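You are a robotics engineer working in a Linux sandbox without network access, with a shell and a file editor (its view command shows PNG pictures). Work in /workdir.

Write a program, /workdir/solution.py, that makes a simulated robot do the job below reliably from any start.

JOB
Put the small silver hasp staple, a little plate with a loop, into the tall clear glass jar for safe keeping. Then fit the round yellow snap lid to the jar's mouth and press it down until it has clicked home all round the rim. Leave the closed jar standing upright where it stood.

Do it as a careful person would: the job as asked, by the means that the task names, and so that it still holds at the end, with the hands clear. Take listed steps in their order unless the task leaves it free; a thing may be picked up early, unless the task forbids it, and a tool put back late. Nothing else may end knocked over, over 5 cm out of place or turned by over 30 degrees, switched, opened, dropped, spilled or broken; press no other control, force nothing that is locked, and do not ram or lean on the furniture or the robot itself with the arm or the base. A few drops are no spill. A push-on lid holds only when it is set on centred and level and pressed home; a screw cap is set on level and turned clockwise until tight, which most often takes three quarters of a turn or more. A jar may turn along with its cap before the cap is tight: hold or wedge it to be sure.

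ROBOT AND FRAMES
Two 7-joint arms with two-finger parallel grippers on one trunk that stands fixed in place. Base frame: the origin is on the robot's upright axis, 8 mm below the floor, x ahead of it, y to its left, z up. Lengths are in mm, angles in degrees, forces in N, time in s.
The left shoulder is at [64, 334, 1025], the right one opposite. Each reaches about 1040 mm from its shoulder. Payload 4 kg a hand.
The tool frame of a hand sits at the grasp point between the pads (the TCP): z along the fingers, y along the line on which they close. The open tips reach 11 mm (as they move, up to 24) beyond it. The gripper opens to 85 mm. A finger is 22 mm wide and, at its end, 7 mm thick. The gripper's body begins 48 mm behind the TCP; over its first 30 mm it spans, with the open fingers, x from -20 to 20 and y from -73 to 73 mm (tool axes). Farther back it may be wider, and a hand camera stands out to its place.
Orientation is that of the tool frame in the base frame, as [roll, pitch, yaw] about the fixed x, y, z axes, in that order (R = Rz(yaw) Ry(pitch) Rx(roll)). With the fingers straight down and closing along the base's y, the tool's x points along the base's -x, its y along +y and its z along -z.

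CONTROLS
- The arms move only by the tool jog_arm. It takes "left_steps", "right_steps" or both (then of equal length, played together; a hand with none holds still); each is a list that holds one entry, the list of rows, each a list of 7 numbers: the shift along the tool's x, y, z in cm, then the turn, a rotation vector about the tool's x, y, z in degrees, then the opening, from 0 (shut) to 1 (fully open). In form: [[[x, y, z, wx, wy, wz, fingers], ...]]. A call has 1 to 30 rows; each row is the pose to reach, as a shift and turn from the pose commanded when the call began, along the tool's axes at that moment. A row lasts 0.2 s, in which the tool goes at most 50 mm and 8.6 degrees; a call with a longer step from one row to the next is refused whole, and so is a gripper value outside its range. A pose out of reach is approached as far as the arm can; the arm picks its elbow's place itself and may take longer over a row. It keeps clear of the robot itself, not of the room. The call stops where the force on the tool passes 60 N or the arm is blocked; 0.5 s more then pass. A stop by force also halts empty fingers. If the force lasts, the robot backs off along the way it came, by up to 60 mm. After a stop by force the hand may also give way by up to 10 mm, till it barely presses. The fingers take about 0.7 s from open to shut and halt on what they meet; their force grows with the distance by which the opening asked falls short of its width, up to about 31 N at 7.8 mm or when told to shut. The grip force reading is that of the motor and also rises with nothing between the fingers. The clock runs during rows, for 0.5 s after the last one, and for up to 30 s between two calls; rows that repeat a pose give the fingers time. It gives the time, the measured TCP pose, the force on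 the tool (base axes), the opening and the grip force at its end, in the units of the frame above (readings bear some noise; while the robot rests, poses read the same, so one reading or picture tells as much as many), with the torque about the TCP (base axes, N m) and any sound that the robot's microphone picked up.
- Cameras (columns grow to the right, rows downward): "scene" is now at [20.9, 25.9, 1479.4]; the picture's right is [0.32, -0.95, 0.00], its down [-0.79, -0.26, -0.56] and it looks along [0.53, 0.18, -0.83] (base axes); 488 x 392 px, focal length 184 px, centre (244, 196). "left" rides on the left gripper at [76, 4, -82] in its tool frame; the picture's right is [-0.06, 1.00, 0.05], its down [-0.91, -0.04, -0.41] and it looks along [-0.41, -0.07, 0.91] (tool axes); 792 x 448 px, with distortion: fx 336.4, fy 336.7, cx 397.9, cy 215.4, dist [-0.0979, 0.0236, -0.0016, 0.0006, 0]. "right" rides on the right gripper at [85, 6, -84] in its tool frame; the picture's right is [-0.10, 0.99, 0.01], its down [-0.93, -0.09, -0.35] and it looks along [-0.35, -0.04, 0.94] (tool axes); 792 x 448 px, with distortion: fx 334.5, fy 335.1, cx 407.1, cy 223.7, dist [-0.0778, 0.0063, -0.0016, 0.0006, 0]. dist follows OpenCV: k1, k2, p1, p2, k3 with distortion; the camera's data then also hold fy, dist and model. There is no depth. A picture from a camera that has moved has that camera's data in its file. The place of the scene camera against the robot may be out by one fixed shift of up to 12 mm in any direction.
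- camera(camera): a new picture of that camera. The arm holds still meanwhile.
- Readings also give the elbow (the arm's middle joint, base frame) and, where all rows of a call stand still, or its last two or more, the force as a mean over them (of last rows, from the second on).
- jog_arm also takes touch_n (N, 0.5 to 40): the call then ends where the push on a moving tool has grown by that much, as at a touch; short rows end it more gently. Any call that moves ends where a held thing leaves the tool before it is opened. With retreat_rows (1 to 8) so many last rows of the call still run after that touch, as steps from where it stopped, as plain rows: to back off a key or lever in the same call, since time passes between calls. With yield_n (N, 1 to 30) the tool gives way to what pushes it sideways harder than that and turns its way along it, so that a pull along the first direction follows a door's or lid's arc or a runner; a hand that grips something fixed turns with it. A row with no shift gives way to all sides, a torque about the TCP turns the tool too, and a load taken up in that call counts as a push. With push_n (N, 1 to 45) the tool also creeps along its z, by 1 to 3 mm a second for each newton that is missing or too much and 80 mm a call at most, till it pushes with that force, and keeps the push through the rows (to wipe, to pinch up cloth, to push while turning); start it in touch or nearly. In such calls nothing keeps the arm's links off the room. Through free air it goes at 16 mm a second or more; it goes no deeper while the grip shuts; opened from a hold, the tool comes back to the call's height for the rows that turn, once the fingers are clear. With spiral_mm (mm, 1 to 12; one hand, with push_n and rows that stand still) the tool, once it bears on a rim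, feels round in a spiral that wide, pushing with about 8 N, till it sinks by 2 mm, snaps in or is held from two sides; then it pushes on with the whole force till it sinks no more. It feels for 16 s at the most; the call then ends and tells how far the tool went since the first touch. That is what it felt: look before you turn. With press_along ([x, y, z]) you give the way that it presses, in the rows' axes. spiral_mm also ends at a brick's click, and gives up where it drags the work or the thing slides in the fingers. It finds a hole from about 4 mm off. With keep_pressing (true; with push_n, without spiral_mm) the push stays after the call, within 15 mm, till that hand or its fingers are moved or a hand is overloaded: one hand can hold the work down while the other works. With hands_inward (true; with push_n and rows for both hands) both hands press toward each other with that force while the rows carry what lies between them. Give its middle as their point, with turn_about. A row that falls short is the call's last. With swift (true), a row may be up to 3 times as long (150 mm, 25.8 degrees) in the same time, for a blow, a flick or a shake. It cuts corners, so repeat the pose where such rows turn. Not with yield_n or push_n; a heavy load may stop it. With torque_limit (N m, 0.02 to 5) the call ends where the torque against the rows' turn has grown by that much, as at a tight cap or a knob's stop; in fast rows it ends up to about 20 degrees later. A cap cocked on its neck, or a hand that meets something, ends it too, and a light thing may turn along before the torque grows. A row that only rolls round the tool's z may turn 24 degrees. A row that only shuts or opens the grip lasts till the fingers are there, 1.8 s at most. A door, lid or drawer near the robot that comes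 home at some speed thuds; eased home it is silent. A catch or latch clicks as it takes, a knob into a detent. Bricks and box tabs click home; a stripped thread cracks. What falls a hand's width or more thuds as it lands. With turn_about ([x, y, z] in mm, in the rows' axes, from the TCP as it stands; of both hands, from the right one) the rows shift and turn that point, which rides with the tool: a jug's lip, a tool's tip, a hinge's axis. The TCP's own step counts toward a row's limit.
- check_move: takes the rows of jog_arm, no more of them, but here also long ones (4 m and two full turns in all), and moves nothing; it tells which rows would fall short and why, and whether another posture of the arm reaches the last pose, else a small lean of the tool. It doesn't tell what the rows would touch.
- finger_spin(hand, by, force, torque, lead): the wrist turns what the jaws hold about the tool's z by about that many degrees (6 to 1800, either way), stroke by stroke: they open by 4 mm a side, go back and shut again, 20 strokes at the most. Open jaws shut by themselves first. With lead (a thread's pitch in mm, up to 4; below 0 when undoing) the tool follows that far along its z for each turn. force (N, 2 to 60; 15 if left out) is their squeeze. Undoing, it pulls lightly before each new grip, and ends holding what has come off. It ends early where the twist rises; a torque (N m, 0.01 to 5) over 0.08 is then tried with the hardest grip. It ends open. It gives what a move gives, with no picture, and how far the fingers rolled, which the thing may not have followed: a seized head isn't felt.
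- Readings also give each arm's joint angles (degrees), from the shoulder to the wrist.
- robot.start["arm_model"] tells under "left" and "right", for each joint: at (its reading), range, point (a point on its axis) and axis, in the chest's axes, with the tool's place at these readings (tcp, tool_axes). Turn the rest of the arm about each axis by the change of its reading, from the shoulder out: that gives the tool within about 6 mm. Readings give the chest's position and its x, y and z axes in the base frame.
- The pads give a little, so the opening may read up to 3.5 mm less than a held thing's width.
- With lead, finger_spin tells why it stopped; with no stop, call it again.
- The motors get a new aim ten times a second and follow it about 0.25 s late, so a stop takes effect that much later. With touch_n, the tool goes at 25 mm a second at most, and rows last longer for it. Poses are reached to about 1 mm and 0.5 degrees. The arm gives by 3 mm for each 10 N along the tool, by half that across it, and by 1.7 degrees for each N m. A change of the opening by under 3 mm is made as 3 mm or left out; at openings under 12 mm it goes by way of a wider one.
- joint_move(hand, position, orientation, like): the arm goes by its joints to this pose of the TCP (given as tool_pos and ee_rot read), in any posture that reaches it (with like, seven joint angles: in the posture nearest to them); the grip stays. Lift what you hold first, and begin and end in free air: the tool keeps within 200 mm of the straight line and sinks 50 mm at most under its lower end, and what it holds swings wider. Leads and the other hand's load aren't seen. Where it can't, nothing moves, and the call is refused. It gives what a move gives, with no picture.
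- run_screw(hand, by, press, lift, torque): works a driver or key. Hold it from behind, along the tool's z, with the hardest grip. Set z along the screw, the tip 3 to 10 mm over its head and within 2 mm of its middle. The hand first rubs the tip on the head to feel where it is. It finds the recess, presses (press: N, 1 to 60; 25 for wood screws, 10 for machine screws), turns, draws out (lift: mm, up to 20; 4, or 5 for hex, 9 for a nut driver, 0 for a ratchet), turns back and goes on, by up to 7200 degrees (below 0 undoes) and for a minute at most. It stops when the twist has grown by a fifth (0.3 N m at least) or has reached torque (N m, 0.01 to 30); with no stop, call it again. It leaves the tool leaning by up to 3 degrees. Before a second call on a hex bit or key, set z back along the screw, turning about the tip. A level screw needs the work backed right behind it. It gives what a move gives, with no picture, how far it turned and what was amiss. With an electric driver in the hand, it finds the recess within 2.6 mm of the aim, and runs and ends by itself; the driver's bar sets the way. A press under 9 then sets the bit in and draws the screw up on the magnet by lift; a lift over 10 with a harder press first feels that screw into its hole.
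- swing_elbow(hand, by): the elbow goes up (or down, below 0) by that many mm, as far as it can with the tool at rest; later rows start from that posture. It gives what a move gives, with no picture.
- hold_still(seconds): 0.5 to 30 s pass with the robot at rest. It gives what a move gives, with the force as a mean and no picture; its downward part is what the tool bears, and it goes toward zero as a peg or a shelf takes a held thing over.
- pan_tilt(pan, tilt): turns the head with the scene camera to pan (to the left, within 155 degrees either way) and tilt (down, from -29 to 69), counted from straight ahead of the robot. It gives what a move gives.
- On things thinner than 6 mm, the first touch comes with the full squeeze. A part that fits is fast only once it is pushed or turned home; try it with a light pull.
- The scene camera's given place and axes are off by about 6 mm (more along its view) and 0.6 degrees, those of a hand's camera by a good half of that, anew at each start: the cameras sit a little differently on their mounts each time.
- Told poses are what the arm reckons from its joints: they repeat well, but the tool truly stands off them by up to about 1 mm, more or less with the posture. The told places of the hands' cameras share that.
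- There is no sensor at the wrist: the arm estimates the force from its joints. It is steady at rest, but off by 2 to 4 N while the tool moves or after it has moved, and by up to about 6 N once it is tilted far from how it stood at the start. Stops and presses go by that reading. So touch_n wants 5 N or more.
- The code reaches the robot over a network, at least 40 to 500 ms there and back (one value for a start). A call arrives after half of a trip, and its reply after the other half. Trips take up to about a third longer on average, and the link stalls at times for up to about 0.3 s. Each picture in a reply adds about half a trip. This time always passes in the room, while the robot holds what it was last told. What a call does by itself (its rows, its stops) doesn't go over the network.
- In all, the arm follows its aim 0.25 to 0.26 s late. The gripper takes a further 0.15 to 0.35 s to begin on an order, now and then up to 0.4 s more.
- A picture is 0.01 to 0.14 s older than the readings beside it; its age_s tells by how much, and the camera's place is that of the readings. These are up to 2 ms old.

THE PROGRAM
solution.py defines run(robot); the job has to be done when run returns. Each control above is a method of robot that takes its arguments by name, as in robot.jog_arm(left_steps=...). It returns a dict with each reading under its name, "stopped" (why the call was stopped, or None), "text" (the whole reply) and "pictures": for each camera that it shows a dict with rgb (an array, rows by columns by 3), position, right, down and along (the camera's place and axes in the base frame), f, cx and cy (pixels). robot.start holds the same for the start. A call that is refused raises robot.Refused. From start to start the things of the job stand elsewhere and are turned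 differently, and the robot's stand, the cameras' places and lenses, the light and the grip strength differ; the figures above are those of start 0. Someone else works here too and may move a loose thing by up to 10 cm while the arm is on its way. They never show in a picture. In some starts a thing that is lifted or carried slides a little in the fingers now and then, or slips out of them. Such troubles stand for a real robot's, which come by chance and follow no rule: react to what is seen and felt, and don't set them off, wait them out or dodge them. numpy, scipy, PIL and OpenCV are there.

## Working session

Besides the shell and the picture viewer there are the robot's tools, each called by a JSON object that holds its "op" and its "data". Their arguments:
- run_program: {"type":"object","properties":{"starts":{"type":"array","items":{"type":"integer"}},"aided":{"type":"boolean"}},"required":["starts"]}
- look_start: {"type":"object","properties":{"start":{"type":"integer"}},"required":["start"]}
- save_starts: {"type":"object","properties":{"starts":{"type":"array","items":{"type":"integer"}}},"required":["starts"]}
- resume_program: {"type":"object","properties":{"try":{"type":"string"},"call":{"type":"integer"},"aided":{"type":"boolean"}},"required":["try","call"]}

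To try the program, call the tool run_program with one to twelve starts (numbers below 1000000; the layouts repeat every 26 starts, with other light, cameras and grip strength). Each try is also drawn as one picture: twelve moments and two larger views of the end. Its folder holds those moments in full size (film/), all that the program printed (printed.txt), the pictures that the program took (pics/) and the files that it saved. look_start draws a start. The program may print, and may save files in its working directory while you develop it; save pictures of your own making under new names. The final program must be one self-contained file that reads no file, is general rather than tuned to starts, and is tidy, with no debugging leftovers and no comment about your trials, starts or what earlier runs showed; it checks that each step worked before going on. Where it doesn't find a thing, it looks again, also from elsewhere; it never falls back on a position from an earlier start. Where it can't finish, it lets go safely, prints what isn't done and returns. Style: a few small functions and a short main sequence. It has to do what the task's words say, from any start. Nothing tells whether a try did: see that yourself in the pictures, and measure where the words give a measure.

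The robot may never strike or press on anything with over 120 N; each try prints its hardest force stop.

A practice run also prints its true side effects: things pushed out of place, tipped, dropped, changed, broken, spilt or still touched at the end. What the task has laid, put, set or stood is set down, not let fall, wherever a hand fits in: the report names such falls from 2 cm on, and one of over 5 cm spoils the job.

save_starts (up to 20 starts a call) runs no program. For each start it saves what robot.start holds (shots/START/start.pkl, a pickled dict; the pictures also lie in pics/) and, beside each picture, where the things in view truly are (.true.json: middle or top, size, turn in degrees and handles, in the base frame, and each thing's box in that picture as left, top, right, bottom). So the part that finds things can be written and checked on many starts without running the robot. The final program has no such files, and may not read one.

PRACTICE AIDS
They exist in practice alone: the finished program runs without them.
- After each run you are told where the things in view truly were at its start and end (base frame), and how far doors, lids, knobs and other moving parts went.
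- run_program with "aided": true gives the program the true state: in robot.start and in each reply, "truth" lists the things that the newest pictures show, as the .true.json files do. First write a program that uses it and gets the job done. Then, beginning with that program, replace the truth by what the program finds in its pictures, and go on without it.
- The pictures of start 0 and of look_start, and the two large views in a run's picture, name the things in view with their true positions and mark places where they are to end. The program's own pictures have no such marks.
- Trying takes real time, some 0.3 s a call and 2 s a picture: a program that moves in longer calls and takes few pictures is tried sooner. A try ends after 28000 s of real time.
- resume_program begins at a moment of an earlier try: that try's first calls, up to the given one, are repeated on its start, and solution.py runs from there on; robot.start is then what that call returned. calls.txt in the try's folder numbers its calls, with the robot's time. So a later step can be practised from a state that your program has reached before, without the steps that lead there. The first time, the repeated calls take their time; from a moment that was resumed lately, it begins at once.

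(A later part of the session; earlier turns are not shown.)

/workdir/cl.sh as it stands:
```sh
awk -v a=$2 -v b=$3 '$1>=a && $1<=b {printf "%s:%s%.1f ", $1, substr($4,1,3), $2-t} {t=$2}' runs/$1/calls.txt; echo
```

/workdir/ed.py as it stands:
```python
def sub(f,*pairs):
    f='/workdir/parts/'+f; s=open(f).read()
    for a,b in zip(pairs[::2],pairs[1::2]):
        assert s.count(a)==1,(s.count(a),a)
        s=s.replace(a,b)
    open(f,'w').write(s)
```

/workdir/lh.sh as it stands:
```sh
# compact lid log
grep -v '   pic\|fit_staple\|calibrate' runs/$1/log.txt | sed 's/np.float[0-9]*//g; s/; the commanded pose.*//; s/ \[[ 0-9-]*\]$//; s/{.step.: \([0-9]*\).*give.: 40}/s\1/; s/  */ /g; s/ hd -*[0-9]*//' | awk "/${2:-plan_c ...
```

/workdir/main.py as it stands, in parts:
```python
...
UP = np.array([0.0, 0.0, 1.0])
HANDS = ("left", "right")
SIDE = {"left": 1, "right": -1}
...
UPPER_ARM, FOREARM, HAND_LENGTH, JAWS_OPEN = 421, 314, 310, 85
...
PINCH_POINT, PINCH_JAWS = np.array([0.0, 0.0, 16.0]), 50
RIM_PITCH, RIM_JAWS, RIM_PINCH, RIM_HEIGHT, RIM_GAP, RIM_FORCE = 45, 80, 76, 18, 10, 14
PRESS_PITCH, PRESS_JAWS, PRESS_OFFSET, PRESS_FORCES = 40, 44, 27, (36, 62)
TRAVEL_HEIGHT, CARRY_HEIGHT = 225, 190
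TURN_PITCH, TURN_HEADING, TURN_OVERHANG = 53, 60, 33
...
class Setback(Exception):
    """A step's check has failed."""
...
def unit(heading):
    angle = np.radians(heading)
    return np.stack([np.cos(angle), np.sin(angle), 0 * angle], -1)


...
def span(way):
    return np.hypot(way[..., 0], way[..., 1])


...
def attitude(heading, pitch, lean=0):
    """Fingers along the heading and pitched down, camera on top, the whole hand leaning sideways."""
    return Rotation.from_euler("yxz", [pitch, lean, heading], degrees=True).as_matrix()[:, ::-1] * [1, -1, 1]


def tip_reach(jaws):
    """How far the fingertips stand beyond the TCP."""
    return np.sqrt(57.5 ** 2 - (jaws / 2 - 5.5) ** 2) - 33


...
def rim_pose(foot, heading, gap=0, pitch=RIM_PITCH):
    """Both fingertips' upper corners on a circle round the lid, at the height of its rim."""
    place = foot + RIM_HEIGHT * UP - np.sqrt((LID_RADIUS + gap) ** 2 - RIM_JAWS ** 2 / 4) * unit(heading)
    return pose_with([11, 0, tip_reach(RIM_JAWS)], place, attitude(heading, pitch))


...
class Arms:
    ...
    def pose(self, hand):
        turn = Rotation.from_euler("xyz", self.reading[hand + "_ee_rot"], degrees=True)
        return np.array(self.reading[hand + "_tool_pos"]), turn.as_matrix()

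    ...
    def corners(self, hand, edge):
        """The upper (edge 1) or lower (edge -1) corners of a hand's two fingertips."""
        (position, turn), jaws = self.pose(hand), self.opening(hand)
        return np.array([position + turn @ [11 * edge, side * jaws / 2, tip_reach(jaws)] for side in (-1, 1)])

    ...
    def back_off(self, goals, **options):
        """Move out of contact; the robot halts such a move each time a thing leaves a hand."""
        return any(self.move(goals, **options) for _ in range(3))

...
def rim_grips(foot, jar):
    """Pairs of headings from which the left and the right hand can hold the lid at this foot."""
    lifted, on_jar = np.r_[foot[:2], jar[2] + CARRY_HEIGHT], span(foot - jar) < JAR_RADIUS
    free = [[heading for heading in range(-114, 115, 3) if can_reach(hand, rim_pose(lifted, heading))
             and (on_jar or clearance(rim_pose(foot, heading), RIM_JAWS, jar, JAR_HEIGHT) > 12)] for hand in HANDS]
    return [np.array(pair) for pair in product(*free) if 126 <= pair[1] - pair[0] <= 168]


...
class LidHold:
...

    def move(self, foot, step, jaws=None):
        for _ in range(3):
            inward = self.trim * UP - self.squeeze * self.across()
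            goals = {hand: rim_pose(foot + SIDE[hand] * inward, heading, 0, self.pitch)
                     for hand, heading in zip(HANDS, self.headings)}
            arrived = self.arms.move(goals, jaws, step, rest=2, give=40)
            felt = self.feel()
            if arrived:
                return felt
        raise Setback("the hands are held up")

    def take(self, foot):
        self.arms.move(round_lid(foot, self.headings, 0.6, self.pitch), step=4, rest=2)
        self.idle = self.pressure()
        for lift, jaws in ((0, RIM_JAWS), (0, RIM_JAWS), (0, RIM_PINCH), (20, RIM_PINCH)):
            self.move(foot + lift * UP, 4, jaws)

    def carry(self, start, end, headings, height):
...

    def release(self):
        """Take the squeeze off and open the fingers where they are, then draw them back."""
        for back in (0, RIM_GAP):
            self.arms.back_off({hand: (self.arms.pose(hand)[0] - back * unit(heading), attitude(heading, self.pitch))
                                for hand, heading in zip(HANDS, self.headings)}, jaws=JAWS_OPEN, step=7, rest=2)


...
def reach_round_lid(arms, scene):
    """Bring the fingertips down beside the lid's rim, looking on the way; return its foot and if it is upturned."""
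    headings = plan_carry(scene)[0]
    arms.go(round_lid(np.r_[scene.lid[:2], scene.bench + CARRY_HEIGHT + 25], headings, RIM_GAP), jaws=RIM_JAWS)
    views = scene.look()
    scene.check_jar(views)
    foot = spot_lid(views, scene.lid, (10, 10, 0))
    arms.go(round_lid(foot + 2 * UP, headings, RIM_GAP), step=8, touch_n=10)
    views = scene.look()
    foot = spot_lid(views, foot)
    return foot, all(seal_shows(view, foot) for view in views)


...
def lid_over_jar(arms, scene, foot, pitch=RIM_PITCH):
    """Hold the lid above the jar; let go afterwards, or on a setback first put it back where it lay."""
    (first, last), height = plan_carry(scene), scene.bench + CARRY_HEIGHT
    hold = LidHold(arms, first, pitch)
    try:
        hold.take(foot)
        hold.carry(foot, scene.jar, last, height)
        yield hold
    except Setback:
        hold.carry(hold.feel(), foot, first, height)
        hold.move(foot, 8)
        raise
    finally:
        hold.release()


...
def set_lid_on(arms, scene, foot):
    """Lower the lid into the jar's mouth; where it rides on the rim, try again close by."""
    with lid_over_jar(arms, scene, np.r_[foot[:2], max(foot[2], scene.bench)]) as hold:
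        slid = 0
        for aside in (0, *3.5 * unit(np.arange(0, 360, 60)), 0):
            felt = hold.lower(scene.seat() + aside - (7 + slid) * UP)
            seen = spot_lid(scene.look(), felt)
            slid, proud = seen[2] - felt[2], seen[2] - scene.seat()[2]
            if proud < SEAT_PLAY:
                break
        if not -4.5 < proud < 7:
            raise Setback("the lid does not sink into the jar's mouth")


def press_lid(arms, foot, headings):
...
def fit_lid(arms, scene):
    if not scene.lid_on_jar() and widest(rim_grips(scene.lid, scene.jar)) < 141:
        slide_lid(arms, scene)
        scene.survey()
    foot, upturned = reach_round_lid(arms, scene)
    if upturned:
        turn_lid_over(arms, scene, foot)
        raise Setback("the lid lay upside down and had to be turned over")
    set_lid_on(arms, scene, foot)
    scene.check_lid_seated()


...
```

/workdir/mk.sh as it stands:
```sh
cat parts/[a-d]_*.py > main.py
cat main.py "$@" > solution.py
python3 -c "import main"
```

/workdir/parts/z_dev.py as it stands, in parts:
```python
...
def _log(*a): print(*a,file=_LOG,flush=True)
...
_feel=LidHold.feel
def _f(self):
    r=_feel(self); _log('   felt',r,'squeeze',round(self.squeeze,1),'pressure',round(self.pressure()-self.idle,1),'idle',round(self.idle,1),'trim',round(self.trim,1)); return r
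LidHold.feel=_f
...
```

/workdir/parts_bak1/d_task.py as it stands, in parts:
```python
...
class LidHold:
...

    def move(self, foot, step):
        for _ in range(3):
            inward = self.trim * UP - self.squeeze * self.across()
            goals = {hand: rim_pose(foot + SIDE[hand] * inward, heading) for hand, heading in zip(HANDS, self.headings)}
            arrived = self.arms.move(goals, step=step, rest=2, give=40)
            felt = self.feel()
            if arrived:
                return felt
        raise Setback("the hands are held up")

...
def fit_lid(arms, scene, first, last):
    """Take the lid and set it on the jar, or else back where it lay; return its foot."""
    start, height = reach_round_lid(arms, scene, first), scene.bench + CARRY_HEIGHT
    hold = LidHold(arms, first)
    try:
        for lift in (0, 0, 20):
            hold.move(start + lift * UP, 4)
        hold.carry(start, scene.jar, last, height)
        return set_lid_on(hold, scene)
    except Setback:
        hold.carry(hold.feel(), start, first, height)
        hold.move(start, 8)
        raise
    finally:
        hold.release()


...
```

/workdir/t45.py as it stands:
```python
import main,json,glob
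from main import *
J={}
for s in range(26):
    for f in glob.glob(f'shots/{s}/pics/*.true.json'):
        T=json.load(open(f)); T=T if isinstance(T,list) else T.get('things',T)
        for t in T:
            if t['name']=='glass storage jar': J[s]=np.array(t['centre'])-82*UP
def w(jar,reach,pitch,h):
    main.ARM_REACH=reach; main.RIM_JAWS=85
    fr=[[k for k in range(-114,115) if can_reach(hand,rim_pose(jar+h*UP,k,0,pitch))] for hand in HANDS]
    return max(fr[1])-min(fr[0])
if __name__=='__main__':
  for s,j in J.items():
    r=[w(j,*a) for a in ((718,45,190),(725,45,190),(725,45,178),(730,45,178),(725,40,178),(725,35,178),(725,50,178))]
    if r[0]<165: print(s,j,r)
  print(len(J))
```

```bash
cd /workdir && ls runs/04[2-6]_start61 runs/041_start61; cat runs/046_start61/printed.txt | head -40; sh cl.sh 041_start61 40 140; sh lh.sh 039_start62 plan_carry 50
```

```text
runs/041_start61:
calls.txt
film
film.png
pics
printed.txt
solution.py

runs/042_start61:
calls.txt
film
film.png
log.txt
pics
printed.txt
solution.py
views.pkl

runs/043_start61:
calls.txt
film
film.png
log.txt
pics
printed.txt
solution.py
views.pkl

runs/044_start61:
calls.txt
film
film.png
log.txt
pics
printed.txt
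solution.py
views.pkl

runs/045_start61:
calls.txt
film
film.png
log.txt
pics
printed.txt
solution.py
views.pkl

runs/046_start61:
calls.txt
film
film.png
log.txt
pics
printed.txt
solution.py
views.pkl
None [(array([ 669.6,  470.5, 1081.1]), array([ 0.6,  0.3, -0.2]), 84.7, 0.2), (array([ 669.7, -449.7, 1071.6]), array([-1.9,  2.3, -1.1]), 85.1, 0.1)]
None
40:cam0.3 41:jog7.4 42:cam0.2 43:jog2.1 44:jog3.4 45:jog0.9 46:jog2.2 47:jog3.1 48:jog1.4 49:jog3.3 50:cam0.2 51:cam0.3 52:jog4.4 53:cam0.1 54:cam0.3 55:jog2.2 56:jog1.8 57:jog1.9 58:joi5.3 59:joi8.9 60:jog0.9 61:cam0.2 62:cam0.3 63:joi8.2 64:joi9.0 65:jog0.9 66:cam0.1 67:cam0.3 68:joi8.7 69:joi8.1 70:jog1.0 71:cam0.1 72:cam0.3 73:jog5.1 74:joi5.8 75:joi4.3 76:jog0.9 77:cam0.1 78:cam0.4 79:joi8.3 80:joi9.0 81:jog0.8 82:cam0.2 83:cam0.3 84:joi8.7 85:joi8.3 86:jog0.8 87:cam0.2 88:cam0.3 89:jog6.3 90:cam0.2 91:cam0.3 92:jog9.3 93:cam0.2 94:cam0.2 95:jog2.0 96:jog1.7 97:jog1.5 98:jog1.4 99:jog3.4 100:jog4.7 101:jog1.7 102:jog1.3 103:jog1.5 104:jog1.1 105:joi5.6 106:joi8.2 107:jog0.9 108:cam0.2 109:cam0.2 110:joi8.3 111:joi9.2 112:jog0.8 113:cam0.3 114:cam0.2 115:joi8.8 116:joi8.1 117:jog0.9 118:cam0.1 119:cam0.5 120:jog6.2 121:cam0.2 122:cam0.2 123:jog9.6 124:cam0.2 125:cam0.2 126:jog2.0 127:jog1.7 128:jog1.5 129:jog1.3 130:jog2.2 131:jog4.4 132:jog1.4 133:jog1.3 134:jog1.4 135:jog1.3 136:joi4.6 137:joi8.3 138:jog0.8 139:cam0.2 140:cam0.3 

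 plan_carry reach_round_lid/fit_lid/close_jar (array([-78, 90]), array([-78, 90]))
168.9 reach_round_lid/fit_lid {'jaws': 80} True  | err [ 0.6 -0.1 0.2] F [0.0, 2.0, -0.3] op 80.6 | err [ 0. -0. 0.2] F [-0.8, 2.5, 0.7] op 80.2
 check_jar [-0. 0.41]
170.9 back_off/rise {'step': 20} True  | err [-0.4 0.1 -0.2] F [1.2, 1.4, -0.2] op 80.6 | err [-0. -0. 0.] F [-2.1, 0.3, -0.2] op 80.6
172.3 rise {'jaws': 85} True  | err [-0.4 0.1 0. ] F [1.1, 1.5, -0.3] op 85.1 | err [ 0. -0.2 0. ] F [-2.0, 0.3, -0.2] op 85.1
 search jar_evidence survey [724.06 112.81 776.97] 0.77
 search lid_evidence match_lid/survey [ 669.06 -139.38 776.97] 0.75
 search lid_evidence match_lid/survey [725.94 132.19 948.09] 0.09
 plan_carry reach_round_lid/fit_lid/close_jar (array([-78, 90]), array([-78, 90]))
232.3 reach_round_lid/fit_lid {'jaws': 80} True  | err [-0.1 0.1 -0.7] F [1.1, 2.7, -0.4] op 80.6 | err [-0.1 0.3 -0.1] F [-2.4, 0.8, 2.0] op 80.2
 check_jar [0.06 0.38]
 search lid_evidence match_lid/spot_lid/reach_round_lid [ 668.12 -139.06 776.97] 0.83
243.5 reach_round_lid/fit_lid {'step': 8, 'touch_n': 10} True  | err [-0.1 -0. 0.2] F [1.0, 1.9, -0.3] op 80.6 | err [-0. -0. 0.1] F [-2.2, 1.8, 0.9] op 80.2
 search lid_evidence match_lid/spot_lid/reach_round_lid [ 668.44 -139.06 776.97] 0.84
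 plan_carry lid_over_jar/set_lid_on (array([-78, 90]), array([-78, 90]))
246.7 take/lid_over_jar {'step': 4, 'rest': 2} True  | err [ 0.2 0.2 -0.1] F [0.1, 2.1, -2.0] op 80.6 | err [ 0.1 -0.2 0.4] F [-2.0, 0.2, -0.1] op 80.2
249.6 move/take/lid_over_jar (80, 4) True  | err [ 0.2 1.2 -0.2] F [2.1, 3.2, -0.4] op 85.5 | err [-0.2 -1.4 0.1] F [-2.2, -2.4, 1.3] op 84.7 felt [ 667.67 -138.7 778.41] squeeze 15.4 pressure 1.7 idle 0.8 trim 0.0
251.3 move/take/lid_over_jar (80, 4) True  | err [ 2.2 7.2 -0.2] F [-0.6, 14.6, 0.5] op 85.5 | err [ 3. -10.1 0.1] F [-1.6, -13.2, 1.7] op 84.4 felt [ 670.36 -139.85 778.25] squeeze 15.4 pressure 12.9 idle 0.8 trim -0.0
252.8 move/take/lid_over_jar (76, 4) True  | err [ 2.3 7.3 -0.1] F [-1.0, 14.8, 0.1] op 85.5 | err [ 3.2 -10. 0.1] F [-2.2, -12.9, 1.7] op 84.4 felt [ 670.48 -139.75 778.29] squeeze 15.4 pressure 12.9 idle 0.8 trim -0.1
255.2 move/take/lid_over_jar (76, 4) True  | err [ 2.2 7.2 -0.6] F [-0.8, 14.5, -1.5] op 85.5 | err [ 3.1 -10.1 -0.6] F [0.4, -10.5, 0.4] op 84.4 felt [ 670.36 -139.86 797.65] squeeze 16.8 pressure 11.7 idle 0.8 trim -0.1
258.9 move/carry/lid_over_jar (None, 15) True  | err [ 2. 8.4 -0.1] F [-2.3, 16.6, -2.6] op 85.5 | err [ 3.2 -11.8 -0.3] F [0.0, -11.5, 1.4] op 84.4 felt [ 670.35 -140.15 967.99] squeeze 16.8 pressure 13.3 idle 0.8 trim -0.2
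261.9 move/carry/lid_over_jar (None, 15) True  | err [ 2.7 9.2 -0.4] F [-1.1, 14.0, -0.9] op 85.5 | err [ 4.1 -11. -1.1] F [-0.3, -13.3, 0.4] op 84.4 felt [698.96 -13.4 967.5 ] squeeze 16.8 pressure 12.8 idle 0.8 trim -0.4
265.0 move/carry/lid_over_jar (None, 15) True  | err [ 2.2 9.3 -0.1] F [1.0, 12.9, -0.4] op 85.5 | err [ 3.8 -10.7 -1.1] F [-2.3, -12.8, 0.5] op 84.4 felt [726.35 112.77 967.62] squeeze 18.1 pressure 11.8 idle 0.8 trim -0.6
267.0 move/lower/set_lid_on (None, 5) True  | err [ 2.2 11. 0.4] F [0.8, 15.8, 0.3] op 85.5 | err [ 4.4 -11.9 -0.8] F [-1.1, -13.6, 0.3] op 84.4 felt [726.68 112.95 948.57] squeeze 18.1 pressure 13.7 idle 0.8 trim -0.7
268.5 move/lower/set_lid_on (None, 5) True  | err [ 2.2 11.2 0.5] F [2.0, 16.0, 0.3] op 85.5 | err [ 4.4 -12. -1. ] F [-2.3, -13.6, 0.6] op 84.4 felt [724.09 112.9 947.37] squeeze 18.1 pressure 13.7 idle 0.8 trim -0.9
272.2 move/lower/set_lid_on (None, 2) True ['heard: snap'] | err [ 3. 11.3 7.7] F [1.3, 16.5, 9.6] op 85.5 | err [ 4.8 -11.6 5.9] F [-1.3, -13.2, 6.4] op 84.4 felt [724.77 113.2 932.6 ] squeeze 18.1 pressure 13.8 idle 0.8 trim -1.0
 search lid_evidence match_lid/spot_lid/set_lid_on [724.14 113.2 931.35] 0.74
275.1 back_off/release {'jaws': 85, 'step': 7, 'rest': 2} True  | err [-0.2 -0.4 -0.5] F [-0.4, 1.0, -3.2] op 85.9 | err [-0.2 0.4 0.2] F [-2.2, 0.8, 0.1] op 85.1
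276.9 back_off/release {'jaws': 85, 'step': 7, 'rest': 2} True  | err [-0.1 0.2 0.1] F [1.7, 1.1, -0.9] op 85.1 | err [ 0. -0.4 0.3] F [-1.3, 1.7, 1.2] op 85.1
 search lid_evidence match_lid/spot_lid/check_lid_seated [724.06 117.5 930.9 ] 0.79
 plan_carry close_jar (array([-84, 84]), array([-84, 84]))
279.4 back_off/rise {'step': 20} True  | err [-0.3 -0.3 0.2] F [1.2, 2.3, -2.2] op 85.1 | err [ 0. -0.6 -0.5] F [-1.7, 1.4, 0.6] op 85.1
281.1 press_lid/close_jar {'jaws': 44, 'step': 20} True  | err [0.4 0.5 0.4] F [0.5, 0.7, 0.8] op 44.5 | err [ 0.1 -0.3 0.2] F [-1.4, 2.0, 1.7] op 44.1
283.6 press_lid/close_jar {'step': 5, 'rest': 2} True  | err [0.4 0. 0.3] F [1.3, 1.0, 1.3] op 44.5 | err [ 0.2 -0.2 0.2] F [-2.8, 1.2, 0.7] op 44.1
285.2 press_lid/close_jar {'step': 3, 'rest': 2, 'give': 80} True  | err [0.3 0. 1. ] F [0.3, 0.1, 3.7] op 44.5 | err [-0.2 0. 0.9] F [-1.0, 1.0, 3.0] op 44.1
286.9 press_lid/close_jar {'step': 3, 'rest': 2, 'give': 80} True  | err [0.4 0.1 5.4] F [0.2, 0.5, 8.4] op 44.5 | err [-0.3 0.3 5.3] F [-3.1, 0.0, 7.6] op 44.1
288.5 press_lid/close_jar {'step': 3, 'rest': 2, 'give': 80} True  | err [0.3 0.2 9.8] F [0.3, 0.6, 14.5] op 44.5 | err [-0.5 0.5 9.7] F [-3.0, 0.7, 12.4] op 44.5
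290.2 press_lid/close_jar {'step': 3, 'rest': 2, 'give': 80} True  | err [ 0.4 0.3 14.2] F [0.1, 0.8, 19.2] op 44.8 | err [-0.5 0.7 14.1] F [-3.7, 0.1, 16.5] op 44.5
291.8 press_lid/close_jar {'step': 3, 'rest': 2, 'give': 80} True  | err [ 0.3 0.3 18.6] F [-0.1, 1.4, 25.1] op 45.2 | err [-0.4 0.9 18.5] F [-2.9, 0.1, 21.2] op 44.8
294.4 back_off/press_lid {'step': 4} True  | err [-0. -0.4 0.3] F [1.1, 1.9, -1.8] op 44.5 | err [-0.3 -0.3 -0. ] F [-2.9, 1.3, 0.3] op 44.1
295.6 back_off/rise {'step': 20} True  | err [0.3 0.1 0.7] F [-1.8, 1.4, -2.7] op 44.5 | err [ 0.2 -0.2 -0.2] F [-2.4, 2.3, 2.2] op 44.1
297.7 rise/press_lid/close_jar {'jaws': 85} True  | err [0.3 0.2 0.4] F [-1.9, 1.5, -2.7] op 85.1 | err [ 0.2 -0.4 0.5] F [-2.9, 2.4, 2.1] op 84.7
 search lid_evidence match_lid/spot_lid/check_lid_seated [723.75 117.5 931.53] 0.81
299.8 back_off/rise {'step': 20} True  | err [ 0.2 0.2 -0.2] F [1.0, 2.5, -1.5] op 85.1 | err [ 0.2 -0.5 0.3] F [-2.3, 0.6, 0.4] op 84.7
304.2 {} True  | err [-0.3 0.1 -0.1] F [0.9, 1.3, -2.5] op 85.1 | err [1. 0.7 0.1] F [-1.0, 2.7, -0.5] op 84.7
```

```bash
cd /workdir && sh lh.sh 042_start61 plan_carry 26; echo ------; sh lh.sh 042_start71 plan_carry 24
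```

```text
 plan_carry reach_round_lid/fit_lid/close_jar (array([-81, 78]), array([-84, 75]))
208.8 reach_round_lid/fit_lid {'jaws': 80} True  | err [ 0.5 -0.1 -0. ] F [0.6, 1.8, 0.4] op 80.1 | err [-0.5 -0. -0.5] F [0.1, 2.3, -0.4] op 80.3
 check_jar [0. 0.]
 search lid_evidence match_lid/spot_lid/reach_round_lid [ 756.56 -161.25 783.19] 0.85
218.6 reach_round_lid/fit_lid {'step': 8, 'touch_n': 10} True  | err [ 0.2 -0.4 0.6] F [0.4, 0.1, 0.4] op 80.1 | err [-0.2 -0.7 -0.7] F [-1.8, 0.5, 0.0] op 80.3
 search lid_evidence match_lid/spot_lid/reach_round_lid [ 756.56 -160.94 782.88] 0.85
 plan_carry lid_over_jar/set_lid_on (array([-81, 78]), array([-84, 75]))
221.0 take/lid_over_jar {'step': 4, 'rest': 2} True  | err [-0.1 0.2 0.5] F [-0.5, 0.7, 1.0] op 80.1 | err [-0.5 -0.2 0.2] F [-2.0, 1.2, -0.6] op 80.3
222.7 move/take/lid_over_jar (80, 4) True  | err [ 2.2 4.7 -0.1] F [-1.3, 8.0, 0.8] op 80.7 | err [ 1.5 -5.8 -0.1] F [0.3, -4.8, -0.7] op 81.2 felt [ 758.16 -161.77 783.25] squeeze 12.4 pressure 6.6 idle -0.2 trim 0.1
224.2 move/take/lid_over_jar (80, 4) True  | err [ 3.4 8.2 -0.3] F [-1.0, 11.6, 0.5] op 81.2 | err [ 2.4 -10.1 -0. ] F [0.3, -8.4, -0.8] op 81.6 felt [ 759.29 -162.07 783.3 ] squeeze 14.7 pressure 10.2 idle -0.2 trim 0.2
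225.5 move/take/lid_over_jar (76, 4) True  | err [ 5.3 10.9 -0.1] F [-2.0, 15.1, 2.4] op 79.6 | err [ 4.2 -14.5 0.7] F [1.7, -12.2, 1.1] op 80.1 felt [ 761.45 -163.03 783.36] squeeze 14.7 pressure 13.8 idle -0.2 trim 0.4
227.8 move/take/lid_over_jar (76, 4) True  | err [ 5.4 11.9 -1.1] F [-1.5, 16.8, 0.9] op 79.2 | err [ 3.9 -15.3 -0.5] F [-0.4, -13.2, -1.9] op 78.3 felt [ 761.62 -162.3 801.92] squeeze 14.7 pressure 15.2 idle -0.2 trim 0.2
231.2 move/carry/lid_over_jar (None, 15) True  | err [ 5.6 12.5 0.4] F [-1.5, 16.6, -0.1] op 80.1 | err [ 3.4 -14.9 -2. ] F [1.5, -14.3, -0.5] op 77.2 felt [ 761.65 -160.87 971.89] squeeze 13.7 pressure 15.6 idle -0.2 trim -1.0
234.5 move/carry/lid_over_jar (None, 15) True  | err [ 5. 12.5 0.7] F [2.0, 15.2, 1.5] op 80.1 | err [ 3.8 -13. -2.9] F [-3.1, -13.0, -1.0] op 77.2 felt [771.81 -1.24 971.62] squeeze 13.7 pressure 14.4 idle -0.2 trim -1.9
236.5 move/carry/lid_over_jar (None, 15) False stopped in row 6 (left hand): the held thing left the tool | err [ -5.6 -82.3 0.6] F [-0.2, 1.5, 0.7] op 75.9 | err [ -5.3 -82.2 -0.4] F [-0.6, 0.8, -0.1] op 75.2
237.8 back_off/release {'jaws': 85, 'step': 7, 'rest': 2} True  | err [0.3 0.1 0.2] F [0.3, 1.5, 0.4] op 85.1 | err [-0.1 0.1 -0.1] F [-0.1, 0.3, -0.3] op 85.1
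239.3 back_off/release {'jaws': 85, 'step': 7, 'rest': 2} True  | err [ 0. -0.5 0.3] F [0.2, 0.6, -0.2] op 85.1 | err [ 0.1 -0.2 -0.6] F [-0.6, 1.3, -0.4] op 85.1
240.4 back_off/rise {'step': 20} True  | err [0.3 0.1 0. ] F [0.8, 0.7, 1.0] op 85.1 | err [ 0.2 -0.2 -0.1] F [-0.4, 1.1, -1.5] op 85.1
 TRUTH lid [725.0, -14.0, 796.0] 0 177.0
 search jar_evidence survey [777.19 156.25 782.93] 0.67
 search lid_evidence match_lid/survey [725.94 -14.38 782.93] 0.82
 search lid_evidence match_lid/survey [741.56 190.62 940.93] 0.09
 plan_carry reach_round_lid/fit_lid/close_jar (array([-57, 96]), array([-78, 75]))
294.8 reach_round_lid/fit_lid {'jaws': 80} True  | err [ 0.5 -0.4 0.8] F [1.2, 0.9, 0.5] op 80.1 | err [-0. -0. -0.2] F [0.8, 1.7, -0.5] op 80.3
 check_jar [0.3 0.84]
------

 plan_carry reach_round_lid/fit_lid/close_jar (array([-75, 60]), array([-75, 60]))
325.0 reach_round_lid/fit_lid {'jaws': 80} True  | err [0.5 0.7 0.1] F [2.0, -0.8, -1.0] op 80.2 | err [ 0.2 1.2 -0.4] F [0.0, 1.3, 1.0] op 80.2
 check_jar [0.19 0.19]
 search lid_evidence match_lid/spot_lid/reach_round_lid [ 686.56 -133.12 786.53] 0.86
335.4 reach_round_lid/fit_lid {'step': 8, 'touch_n': 10} True  | err [-0.1 0.4 1.2] F [3.6, -1.3, -1.9] op 80.2 | err [ 0.6 -0.1 -0. ] F [-1.1, 0.5, -0.7] op 80.2
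 search lid_evidence match_lid/spot_lid/reach_round_lid [ 686.25 -133.12 786.22] 0.85
 plan_carry lid_over_jar/set_lid_on (array([-75, 60]), array([-75, 60]))
337.6 take/lid_over_jar {'step': 4, 'rest': 2} True  | err [0.3 0.2 0.2] F [0.1, 0.1, -2.6] op 80.2 | err [ 0.1 -0.1 -0. ] F [-0.5, 0.4, -0.9] op 80.2
339.2 move/take/lid_over_jar (80, 4) True  | err [ 3.7 6.3 -0.2] F [1.2, 6.5, -0.6] op 80.9 | err [ 1.7 -5.9 -0.3] F [-2.4, -5.5, -0.3] op 80.9 felt [ 688.81 -132.84 786.4 ] squeeze 12.6 pressure 6.3 idle -0.1 trim -0.0
340.6 move/take/lid_over_jar (80, 4) True  | err [ 5.7 9.9 -0.4] F [0.2, 10.9, 0.3] op 81.3 | err [ 2.5 -10.2 -0.4] F [-2.8, -9.9, 0.1] op 80.9 felt [ 690.52 -133.09 786.33] squeeze 14.7 pressure 10.6 idle -0.1 trim -0.1
342.3 move/take/lid_over_jar (76, 4) True  | err [ 7.1 12.7 -0.2] F [1.1, 14.7, 1.4] op 81.3 | err [ 2.9 -12.7 0.2] F [-2.2, -13.7, 0.5] op 79.6 felt [ 691.51 -132.44 786.58] squeeze 14.7 pressure 14.4 idle -0.1 trim -0.1
344.5 move/take/lid_over_jar (76, 4) True  | err [ 7.1 13. -1.9] F [4.2, 14.0, -2.8] op 81.3 | err [ 2.9 -12.4 -1.1] F [-3.0, -14.0, -1.0] op 79.6 felt [ 691.5 -132.1 805.05] squeeze 14.7 pressure 14.5 idle -0.1 trim 0.0
347.9 move/carry/lid_over_jar (None, 15) True  | err [ 6.9 12.8 -1.7] F [5.0, 14.7, 0.0] op 81.3 | err [ 2.5 -12.8 -1. ] F [-2.9, -14.1, -1.4] op 79.6 felt [ 691.25 -132.43 975.15] squeeze 14.7 pressure 14.9 idle -0.1 trim 0.1
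351.5 move/carry/lid_over_jar (None, 15) True  | err [ 6.4 14.6 -0.9] F [5.4, 12.4, -2.4] op 81.3 | err [ 2.8 -11.1 -1.1] F [-6.1, -14.4, 0.6] op 79.2 felt [746.72 55.29 975.49] squeeze 14.7 pressure 14.1 idle -0.1 trim -0.2
356.0 move/carry/lid_over_jar (None, 15) False stopped in row 15 (left hand): the held thing left the tool | err [ 6.5 19.2 2.3] F [0.9, 0.4, 0.1] op 74.8 | err [ 2.4 -9.8 -4.7] F [-2.2, 0.3, -0.9] op 85.3 felt [802.49 239.56 975.26] squeeze 20.0 pressure 0.4 
357.4 move/carry/lid_over_jar (None, 15) True  | err [ 2.4 10.4 2. ] F [4.7, 10.8, 2.4] op 75.1 | err [ 4.5 -7.5 1.7] F [-0.8, -9.3, 1.6] op 76.8
358.8 back_off/release {'jaws': 85, 'step': 7, 'rest': 2} True  | err [-0.4 -0.4 -0.9] F [1.8, -1.4, -1.8] op 85.3 | err [ 1. -1.1 0.5] F [-1.7, 0.7, 0.1] op 84.7
360.2 back_off/release {'jaws': 85, 'step': 7, 'rest': 2} True  | err [-0.4 -0.2 -0.3] F [1.9, -1.8, -0.6] op 85.3 | err [ 0.7 -1. 0.7] F [-0.2, 1.3, 0.2] op 84.7
361.5 back_off/rise {'step': 20} True  | err [-0.2 -0.4 -0.1] F [3.4, -0.4, -1.3] op 85.3 | err [ 0.7 -0.7 0.5] F [-1.8, 0.9, -0.1] op 84.7
 TRUTH glass storage jar [798.0, 239.0, 869.0] 0 -176.0
 TRUTH lid [808.0, 237.0, 961.0] 26 -85.0
 search jar_evidence survey [796.88 239.06 786.34] 0.59
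 search lid_evidence match_lid/survey [ 975.62 -408.75 786.34] 0.28
```

```bash
cd /workdir && cat > t46.py <<'E'
from t45 import *
for s in (19,22,5,10,14):
    j=J[s]
    print(s,j,{a:w(j,*a) for a in ((718,45,190),(718,45,178),(718,40,178),(718,38,178),(718,35,178),(722,40,178),(722,38,178),(725,40,178))})
E
python3 t46.py; ls runs | grep '^021'; for r in $(ls runs | grep '^021' | head -2); do sh lh.sh $r 'take' 16; done
```

```text
19 [798. 238. 787.] {(718, 45, 190): 134, (718, 45, 178): 136, (718, 40, 178): 145, (718, 38, 178): 147, (718, 35, 178): 150, (722, 40, 178): 147, (722, 38, 178): 149, (725, 40, 178): 148}
22 [845.  18. 781.] {(718, 45, 190): 137, (718, 45, 178): 139, (718, 40, 178): 145, (718, 38, 178): 147, (718, 35, 178): 149, (722, 40, 178): 147, (722, 38, 178): 148, (725, 40, 178): 148}
5 [765. 258. 777.] {(718, 45, 190): 149, (718, 45, 178): 152, (718, 40, 178): 157, (718, 38, 178): 159, (718, 35, 178): 161, (722, 40, 178): 159, (722, 38, 178): 161, (725, 40, 178): 160}
10 [725. 112. 778.] {(718, 45, 190): 188, (718, 45, 178): 189, (718, 40, 178): 192, (718, 38, 178): 192, (718, 35, 178): 193, (722, 40, 178): 194, (722, 38, 178): 194, (725, 40, 178): 194}
14 [748. -51. 783.] {(718, 45, 190): 181, (718, 45, 178): 182, (718, 40, 178): 184, (718, 38, 178): 185, (718, 35, 178): 187, (722, 40, 178): 186, (722, 38, 178): 187, (725, 40, 178): 188}
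021_start0grep: runs/021_start0/log.txt: No such file or directory
```

```bash
cd /workdir && cat > /tmp/edit1.py <<'E'
import sys; sys.path.insert(0,'/workdir')
from ed import sub
sub('a_geometry.py',
"RIM_PITCH, RIM_JAWS, RIM_PINCH, RIM_HEIGHT, RIM_GAP, RIM_FORCE = 45, 80, 76, 18, 10, 14",
"RIM_PITCH, RIM_HEIGHT, RIM_GAP, RIM_FORCE = 40, 18, 12, 14",
"TRAVEL_HEIGHT, CARRY_HEIGHT = 225, 190","TRAVEL_HEIGHT, CARRY_HEIGHT = 225, 178",
"RIM_JAWS ** 2 / 4","JAWS_OPEN ** 2 / 4",
"tip_reach(RIM_JAWS)","tip_reach(JAWS_OPEN)")
sub('a_geometry.py',"40, 18, 12, 14","40, 18, 10, 14")
sub('c_robot.py',
"rim_pose(foot, heading), RIM_JAWS,","rim_pose(foot, heading), JAWS_OPEN,",
"if 126 <= pair[1]","if 138 <= pair[1]")
sub('d_task.py',
"def move(self, foot, step, jaws=None):","def move(self, foot, step):",
"self.arms.move(goals, jaws, step, rest=2, give=40)","self.arms.move(goals, step=step, rest=2, give=40)",
"""        for lift, jaws in ((0, RIM_JAWS), (0, RIM_JAWS), (0, RIM_PINCH), (20, RIM_PINCH)):
            self.move(foot + lift * UP, 4, jaws)
""","""        for lift in (0, 0, 20):
            self.move(foot + lift * UP, 4)
""",
'''    def release(self):
        """Take the squeeze off and open the fingers where they are, then draw them back."""
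        for back in (0, RIM_GAP):
            self.arms.back_off({hand: (self.arms.pose(hand)[0] - back * unit(heading), attitude(heading, self.pitch))
                                for hand, heading in zip(HANDS, self.headings)}, jaws=JAWS_OPEN, step=7, rest=2)
''','''    def release(self, back, down=0):
        """Take the squeeze off, then draw the hands back; going down as well strips a wedged lid off them."""
        for share in (0, 1):
            self.arms.back_off({hand: (self.arms.pose(hand)[0] - share * (back * unit(heading) + down * UP),
                                       attitude(heading, self.pitch))
                                for hand, heading in zip(HANDS, self.headings)}, step=5, rest=2)
''',
"headings, RIM_GAP), jaws=RIM_JAWS)","headings, RIM_GAP))",
"        hold.release()\n","        hold.release(RIM_GAP)\n",
'''            raise Setback("the lid does not sink into the jar's mouth")
''','''            raise Setback("the lid does not sink into the jar's mouth")
        hold.release(4, 14)
''',
"scene.jar)) < 141:","scene.jar)) < 147:")
sub('z_dev.py',"r=_feel(self); _log('   felt',r,","r=_feel(self); _log('   felt',r,'R',round(span(np.vstack([self.arms.corners(h,1) for h in HANDS])-r).mean(),1),")
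E
python3 /tmp/edit1.py && sh mk.sh parts/z_dev.py && grep -n RIM_JAWS solution.py; cat > t47.py <<'E'
from main import *
# radius felt with no lid
for w in (141,147,156,168):
    out=[]
    for sq in (0,4,8,12,15,20):
        hs=np.array([-w/2,w/2]); C=[]
        for hand,h in zip(HANDS,hs):
            p,t=rim_pose(np.zeros(3)-SIDE[hand]*sq*unit(90.),h)
            C+=[p+t@[11,s*42.5,tip_reach(85)] for s in (-1,1)]
        C=np.array(C); m=C.mean(0); f=(C-m)[:,:2]
        m[:2]+=np.linalg.lstsq(np.c_[2*f,np.ones(4)],(f**2).sum(1),rcond=None)[0][:2]
        out.append((sq,round(span(C-m).mean(),1),round(2*C[:2,1].min(),1)))
    print(w,*[tuple(map(float,o)) for o in out])
E
python3 t47.py
```

```text
141 (0.0, 49.5, 19.5) (4.0, 47.5, 11.5) (8.0, 45.7, 3.5) (12.0, 44.3, -4.5) (15.0, 43.5, -10.5) (20.0, 42.7, -20.5)
147 (0.0, 49.5, 24.5) (4.0, 47.5, 16.5) (8.0, 45.8, 8.5) (12.0, 44.4, 0.5) (15.0, 43.6, -5.5) (20.0, 42.7, -15.5)
156 (0.0, 49.5, 32.0) (4.0, 47.5, 24.0) (8.0, 45.8, 16.0) (12.0, 44.5, 8.0) (15.0, 43.7, 2.0) (20.0, 42.8, -8.0)
168 (0.0, 49.5, 41.6) (4.0, 47.6, 33.6) (8.0, 45.9, 25.6) (12.0, 44.5, 17.6) (15.0, 43.7, 11.6) (20.0, 42.8, 1.6)
```

```bash
cd /workdir && python3 -c "
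from ed import sub
sub('d_task.py','LID_RADIUS) > 4.5','LID_RADIUS) > 2.8')" && sh mk.sh parts/z_dev.py
```

```text
(no output)
```

{"op": "run_program", "data": {"starts": [61,71,1003,4102], "aided": true}}

```text
start 61: the program ran to its end; ended at 223 s after 91 calls; force stops 0; side effects: none; picture: runs/047_start61/film.png
truly, at the start (base frame, mm): hasp staple middle [747.0, 303.0, 795.0], turned 11.0 degrees; glass storage jar middle [777.0, 157.0, 866.0], turned -143.0 degrees
truly, at the end (base frame, mm): hasp staple middle [788.0, 153.0, 800.0], turned 76.0 degrees; glass storage jar middle [777.0, 157.0, 866.0], turned -143.0 degrees; steel backing bar middle [866.0, 575.0, 797.0], turned -86.0 degrees; lid middle [777.0, 157.0, 951.0], turned -88.0 degrees; punched disc middle [845.0, 267.0, 784.0], turned -49.0 degrees; old punched disc middle [861.0, 278.0, 784.0], turned -90.0 degrees; small tin middle [648.0, 774.0, 814.0], turned -86.0 degrees; old punched disc middle [861.0, 254.0, 784.0], turned -24.0 degrees; sheet offcut middle [963.0, -568.0, 789.0], turned -94.0 degrees; black hinge middle [952.0, -622.0, 793.0], turned -111.0 degrees; black hinge middle [962.0, -619.0, 791.0], turned -1.0 degrees; hinge leaf middle [978.0, -580.0, 787.0], turned to 0.0 degrees (shut 0.0, open -180.0); hinge leaf middle [962.0, -616.0, 789.0], turned to 0.0 degrees (shut 0.0, open -180.0); hinge leaf middle [959.0, -640.0, 799.0], turned to -0.0 degrees (shut 0.0, open -180.0); hinge leaf middle [981.0, -603.0, 799.0], turned to 0.0 degrees (shut 0.0, open -180.0); black hinge middle [962.0, -640.0, 800.0], turned -125.0 degrees
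truly, parts that move: hinge leaf turns from 0 (shut) to -180 (open) degrees: 0 at the start, 0 to 0 on the way, 0 at the end; hinge leaf turns from 0 (shut) to -180 (open) degrees: 0 at the start, 0 to 0 on the way, 0 at the end; hinge leaf turns from 0 (shut) to -180 (open) degrees: -14.5 at the start, -14.5 to -14.5 on the way, -14.5 at the end; hinge leaf turns from 0 (shut) to -180 (open) degrees: -86.8 at the start, -86.8 to -86.8 on the way, -86.8 at the end; hinge leaf turns from 0 (shut) to -180 (open) degrees: -18.6 at the start, -18.6 to -18.6 on the way, -18.6 at the end; hinge leaf turns from 0 (shut) to -180 (open) degrees: 0 at the start, 0 to 0 on the way, 0 at the end; hinge leaf turns from 0 (shut) to -180 (open) degrees: 0 at the start, 0 to 0 on the way, 0 at the end; hinge leaf turns from 0 (shut) to -180 (open) degrees: -0 at the start, -0 to -0 on the way, -0 at the end
Done: the staple is in the jar and the lid has snapped home.

start 71: the program ran to its end; ended at 219 s after 90 calls; force stops 0; side effects: none; picture: runs/047_start71/film.png
truly, at the start (base frame, mm): hasp staple middle [601.0, 294.0, 798.0], turned 124.0 degrees; glass storage jar middle [798.0, 238.0, 869.0], turned -177.0 degrees
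truly, at the end (base frame, mm): hasp staple middle [805.0, 237.0, 803.0], turned 81.0 degrees; glass storage jar middle [798.0, 238.0, 869.0], turned -178.0 degrees; lid middle [798.0, 238.0, 954.0], turned -88.0 degrees; old punched disc middle [769.0, 343.0, 788.0], turned -17.0 degrees; punched disc middle [761.0, 337.0, 788.0], turned 37.0 degrees; steel backing bar middle [818.0, 598.0, 800.0], turned -87.0 degrees; old punched disc middle [829.0, 357.0, 788.0], turned -71.0 degrees; old punched disc middle [820.0, 345.0, 788.0], turned -86.0 degrees; old punched disc middle [802.0, 322.0, 788.0], turned -22.0 degrees; punched disc middle [842.0, 362.0, 788.0], turned -11.0 degrees; old punched disc middle [849.0, 352.0, 788.0], turned -71.0 degrees; old punched disc middle [845.0, 342.0, 788.0], turned -72.0 degrees; old punched disc middle [839.0, 333.0, 788.0], turned -84.0 degrees; old punched disc middle [847.0, 331.0, 788.0], turned -7.0 degrees; old punched disc middle [840.0, 321.0, 788.0], turned -54.0 degrees; sheet offcut middle [882.0, -548.0, 792.0], turned -95.0 degrees
truly, parts that move: hinge leaf turns from 0 (shut) to -180 (open) degrees: 0 at the start, 0 to 0 on the way, 0 at the end; hinge leaf turns from 0 (shut) to -180 (open) degrees: -87.1 at the start, -87.1 to -87.1 on the way, -87.1 at the end; hinge leaf turns from 0 (shut) to -180 (open) degrees: 0 at the start, 0 to 0 on the way, 0 at the end; hinge leaf turns from 0 (shut) to -180 (open) degrees: 0 at the start, 0 to 0 on the way, 0 at the end; hinge leaf turns from 0 (shut) to -180 (open) degrees: 0 at the start, 0 to 0 on the way, 0 at the end; hinge leaf turns from 0 (shut) to -180 (open) degrees: 0 at the start, 0 to 0 on the way, 0 at the end; front bolt guide slides from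 29 (shut) to 85 (open) mm: 41.4 at the start, 29 to 41.4 on the way, 29 at the end; left drawer slides from 0 (shut) to 330 (open) mm: 0 at the start, 0 to 0 on the way, 0 at the end
Done: the staple is in the jar and the lid has snapped home.

start 1003: the program ran to its end; ended at 205 s after 91 calls; force stops 0; side effects: none; picture: runs/047_start1003/film.png
truly, at the start (base frame, mm): hasp staple middle [834.0, 14.0, 795.0], turned 70.0 degrees; glass storage jar middle [775.0, 97.0, 866.0], turned 85.0 degrees
truly, at the end (base frame, mm): hasp staple middle [789.0, 105.0, 800.0], turned 63.0 degrees; glass storage jar middle [775.0, 97.0, 866.0], turned 85.0 degrees; small tin middle [781.0, 670.0, 814.0], turned -97.0 degrees; steel backing bar middle [956.0, 432.0, 798.0], turned -97.0 degrees; black hinge middle [734.0, -737.0, 791.0], turned -159.0 degrees; lid middle [775.0, 97.0, 951.0], turned -95.0 degrees; sheet offcut middle [832.0, -708.0, 789.0], turned -105.0 degrees; punched disc middle [839.0, 189.0, 785.0], turned 31.0 degrees; rivet middle [1003.0, -488.0, 786.0], turned -90.0 degrees; spare bolt guide middle [976.0, -602.0, 789.0], turned -22.0 degrees; spare bolt guide middle [1006.0, -560.0, 789.0], turned -2.0 degrees; rivet snap middle [931.0, -698.0, 799.0], turned 142.0 degrees; old punched disc middle [855.0, 171.0, 785.0], turned -56.0 degrees
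truly, parts that move: hinge leaf turns from 0 (shut) to -180 (open) degrees: 0 at the start, 0 to 0 on the way, 0 at the end; hinge leaf turns from 0 (shut) to -180 (open) degrees: 0 at the start, 0 to 0 on the way, 0 at the end; left drawer slides from 0 (shut) to 330 (open) mm: 0 at the start, 0 to 0 on the way, 0 at the end
Done: the staple is in the jar and the lid has snapped home.

start 4102: the program ran to its end; ended at 382 s after 149 calls; force stops 0; side effects: none; picture: runs/047_start4102/film.png
truly, at the start (base frame, mm): hasp staple middle [650.0, 44.0, 783.0], turned 41.0 degrees; glass storage jar middle [749.0, -152.0, 854.0], turned -99.0 degrees; lid middle [628.0, -311.0, 785.0], turned -94.0 degrees; punched disc middle [787.0, 177.0, 773.0], turned -79.0 degrees
truly, at the end (base frame, mm): hasp staple middle [772.0, -169.0, 788.0], turned -125.0 degrees; glass storage jar middle [749.0, -151.0, 854.0], turned -99.0 degrees; lid middle [749.0, -151.0, 939.0], turned -96.0 degrees; steel backing bar middle [858.0, 448.0, 785.0], turned -94.0 degrees; small tin middle [671.0, 678.0, 802.0], turned -94.0 degrees; sheet offcut middle [786.0, -696.0, 778.0], turned -102.0 degrees; rivet middle [948.0, -469.0, 774.0], turned -88.0 degrees; spare bolt guide middle [926.0, -584.0, 777.0], turned 161.0 degrees; front bolt guide middle [951.0, -617.0, 820.0], slid to 41.4 (shut 29.0, open 85.0); spare bolt guide middle [954.0, -541.0, 777.0], turned 1.0 degrees; rivet snap middle [885.0, -682.0, 787.0], turned 144.0 degrees; spare bolt guide middle [975.0, -605.0, 809.0], turned -16.0 degrees; ball-pein hammer middle [915.0, -516.0, 785.0], turned 35.0 degrees; sliding bolt middle [981.0, -662.0, 826.0], turned 164.0 degrees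; rivet middle [994.0, -506.0, 774.0], turned 53.0 degrees; rivet middle [998.0, -544.0, 774.0], turned -7.0 degrees
truly, parts that move: front bolt guide slides from 29 (shut) to 85 (open) mm: 41.4 at the start, 29 to 41.4 on the way, 41.4 at the end; left drawer slides from 0 (shut) to 330 (open) mm: 0 at the start, 0 to 0 on the way, 0 at the end; hinge leaf turns from 0 (shut) to -180 (open) degrees: 0 at the start, 0 to 0 on the way, 0 at the end; rear bolt guide slides from -85 (shut) to -21 (open) mm: -72.1 at the start, -72.1 to -72.1 on the way, -72.1 at the end; hinge leaf turns from 0 (shut) to -180 (open) degrees: 0 at the start, 0 to 0 on the way, 0 at the end; hinge leaf turns from 0 (shut) to -180 (open) degrees: -19.6 at the start, -19.6 to -19.6 on the way, -19.6 at the end; hinge leaf turns from 0 (shut) to -180 (open) degrees: 0 at the start, 0 to 0 on the way, 0 at the end
stow_staple: the fingers came up without the staple
stow_staple: the fingers came up without the staple
Done: the staple is in the jar and the lid has snapped home.
```

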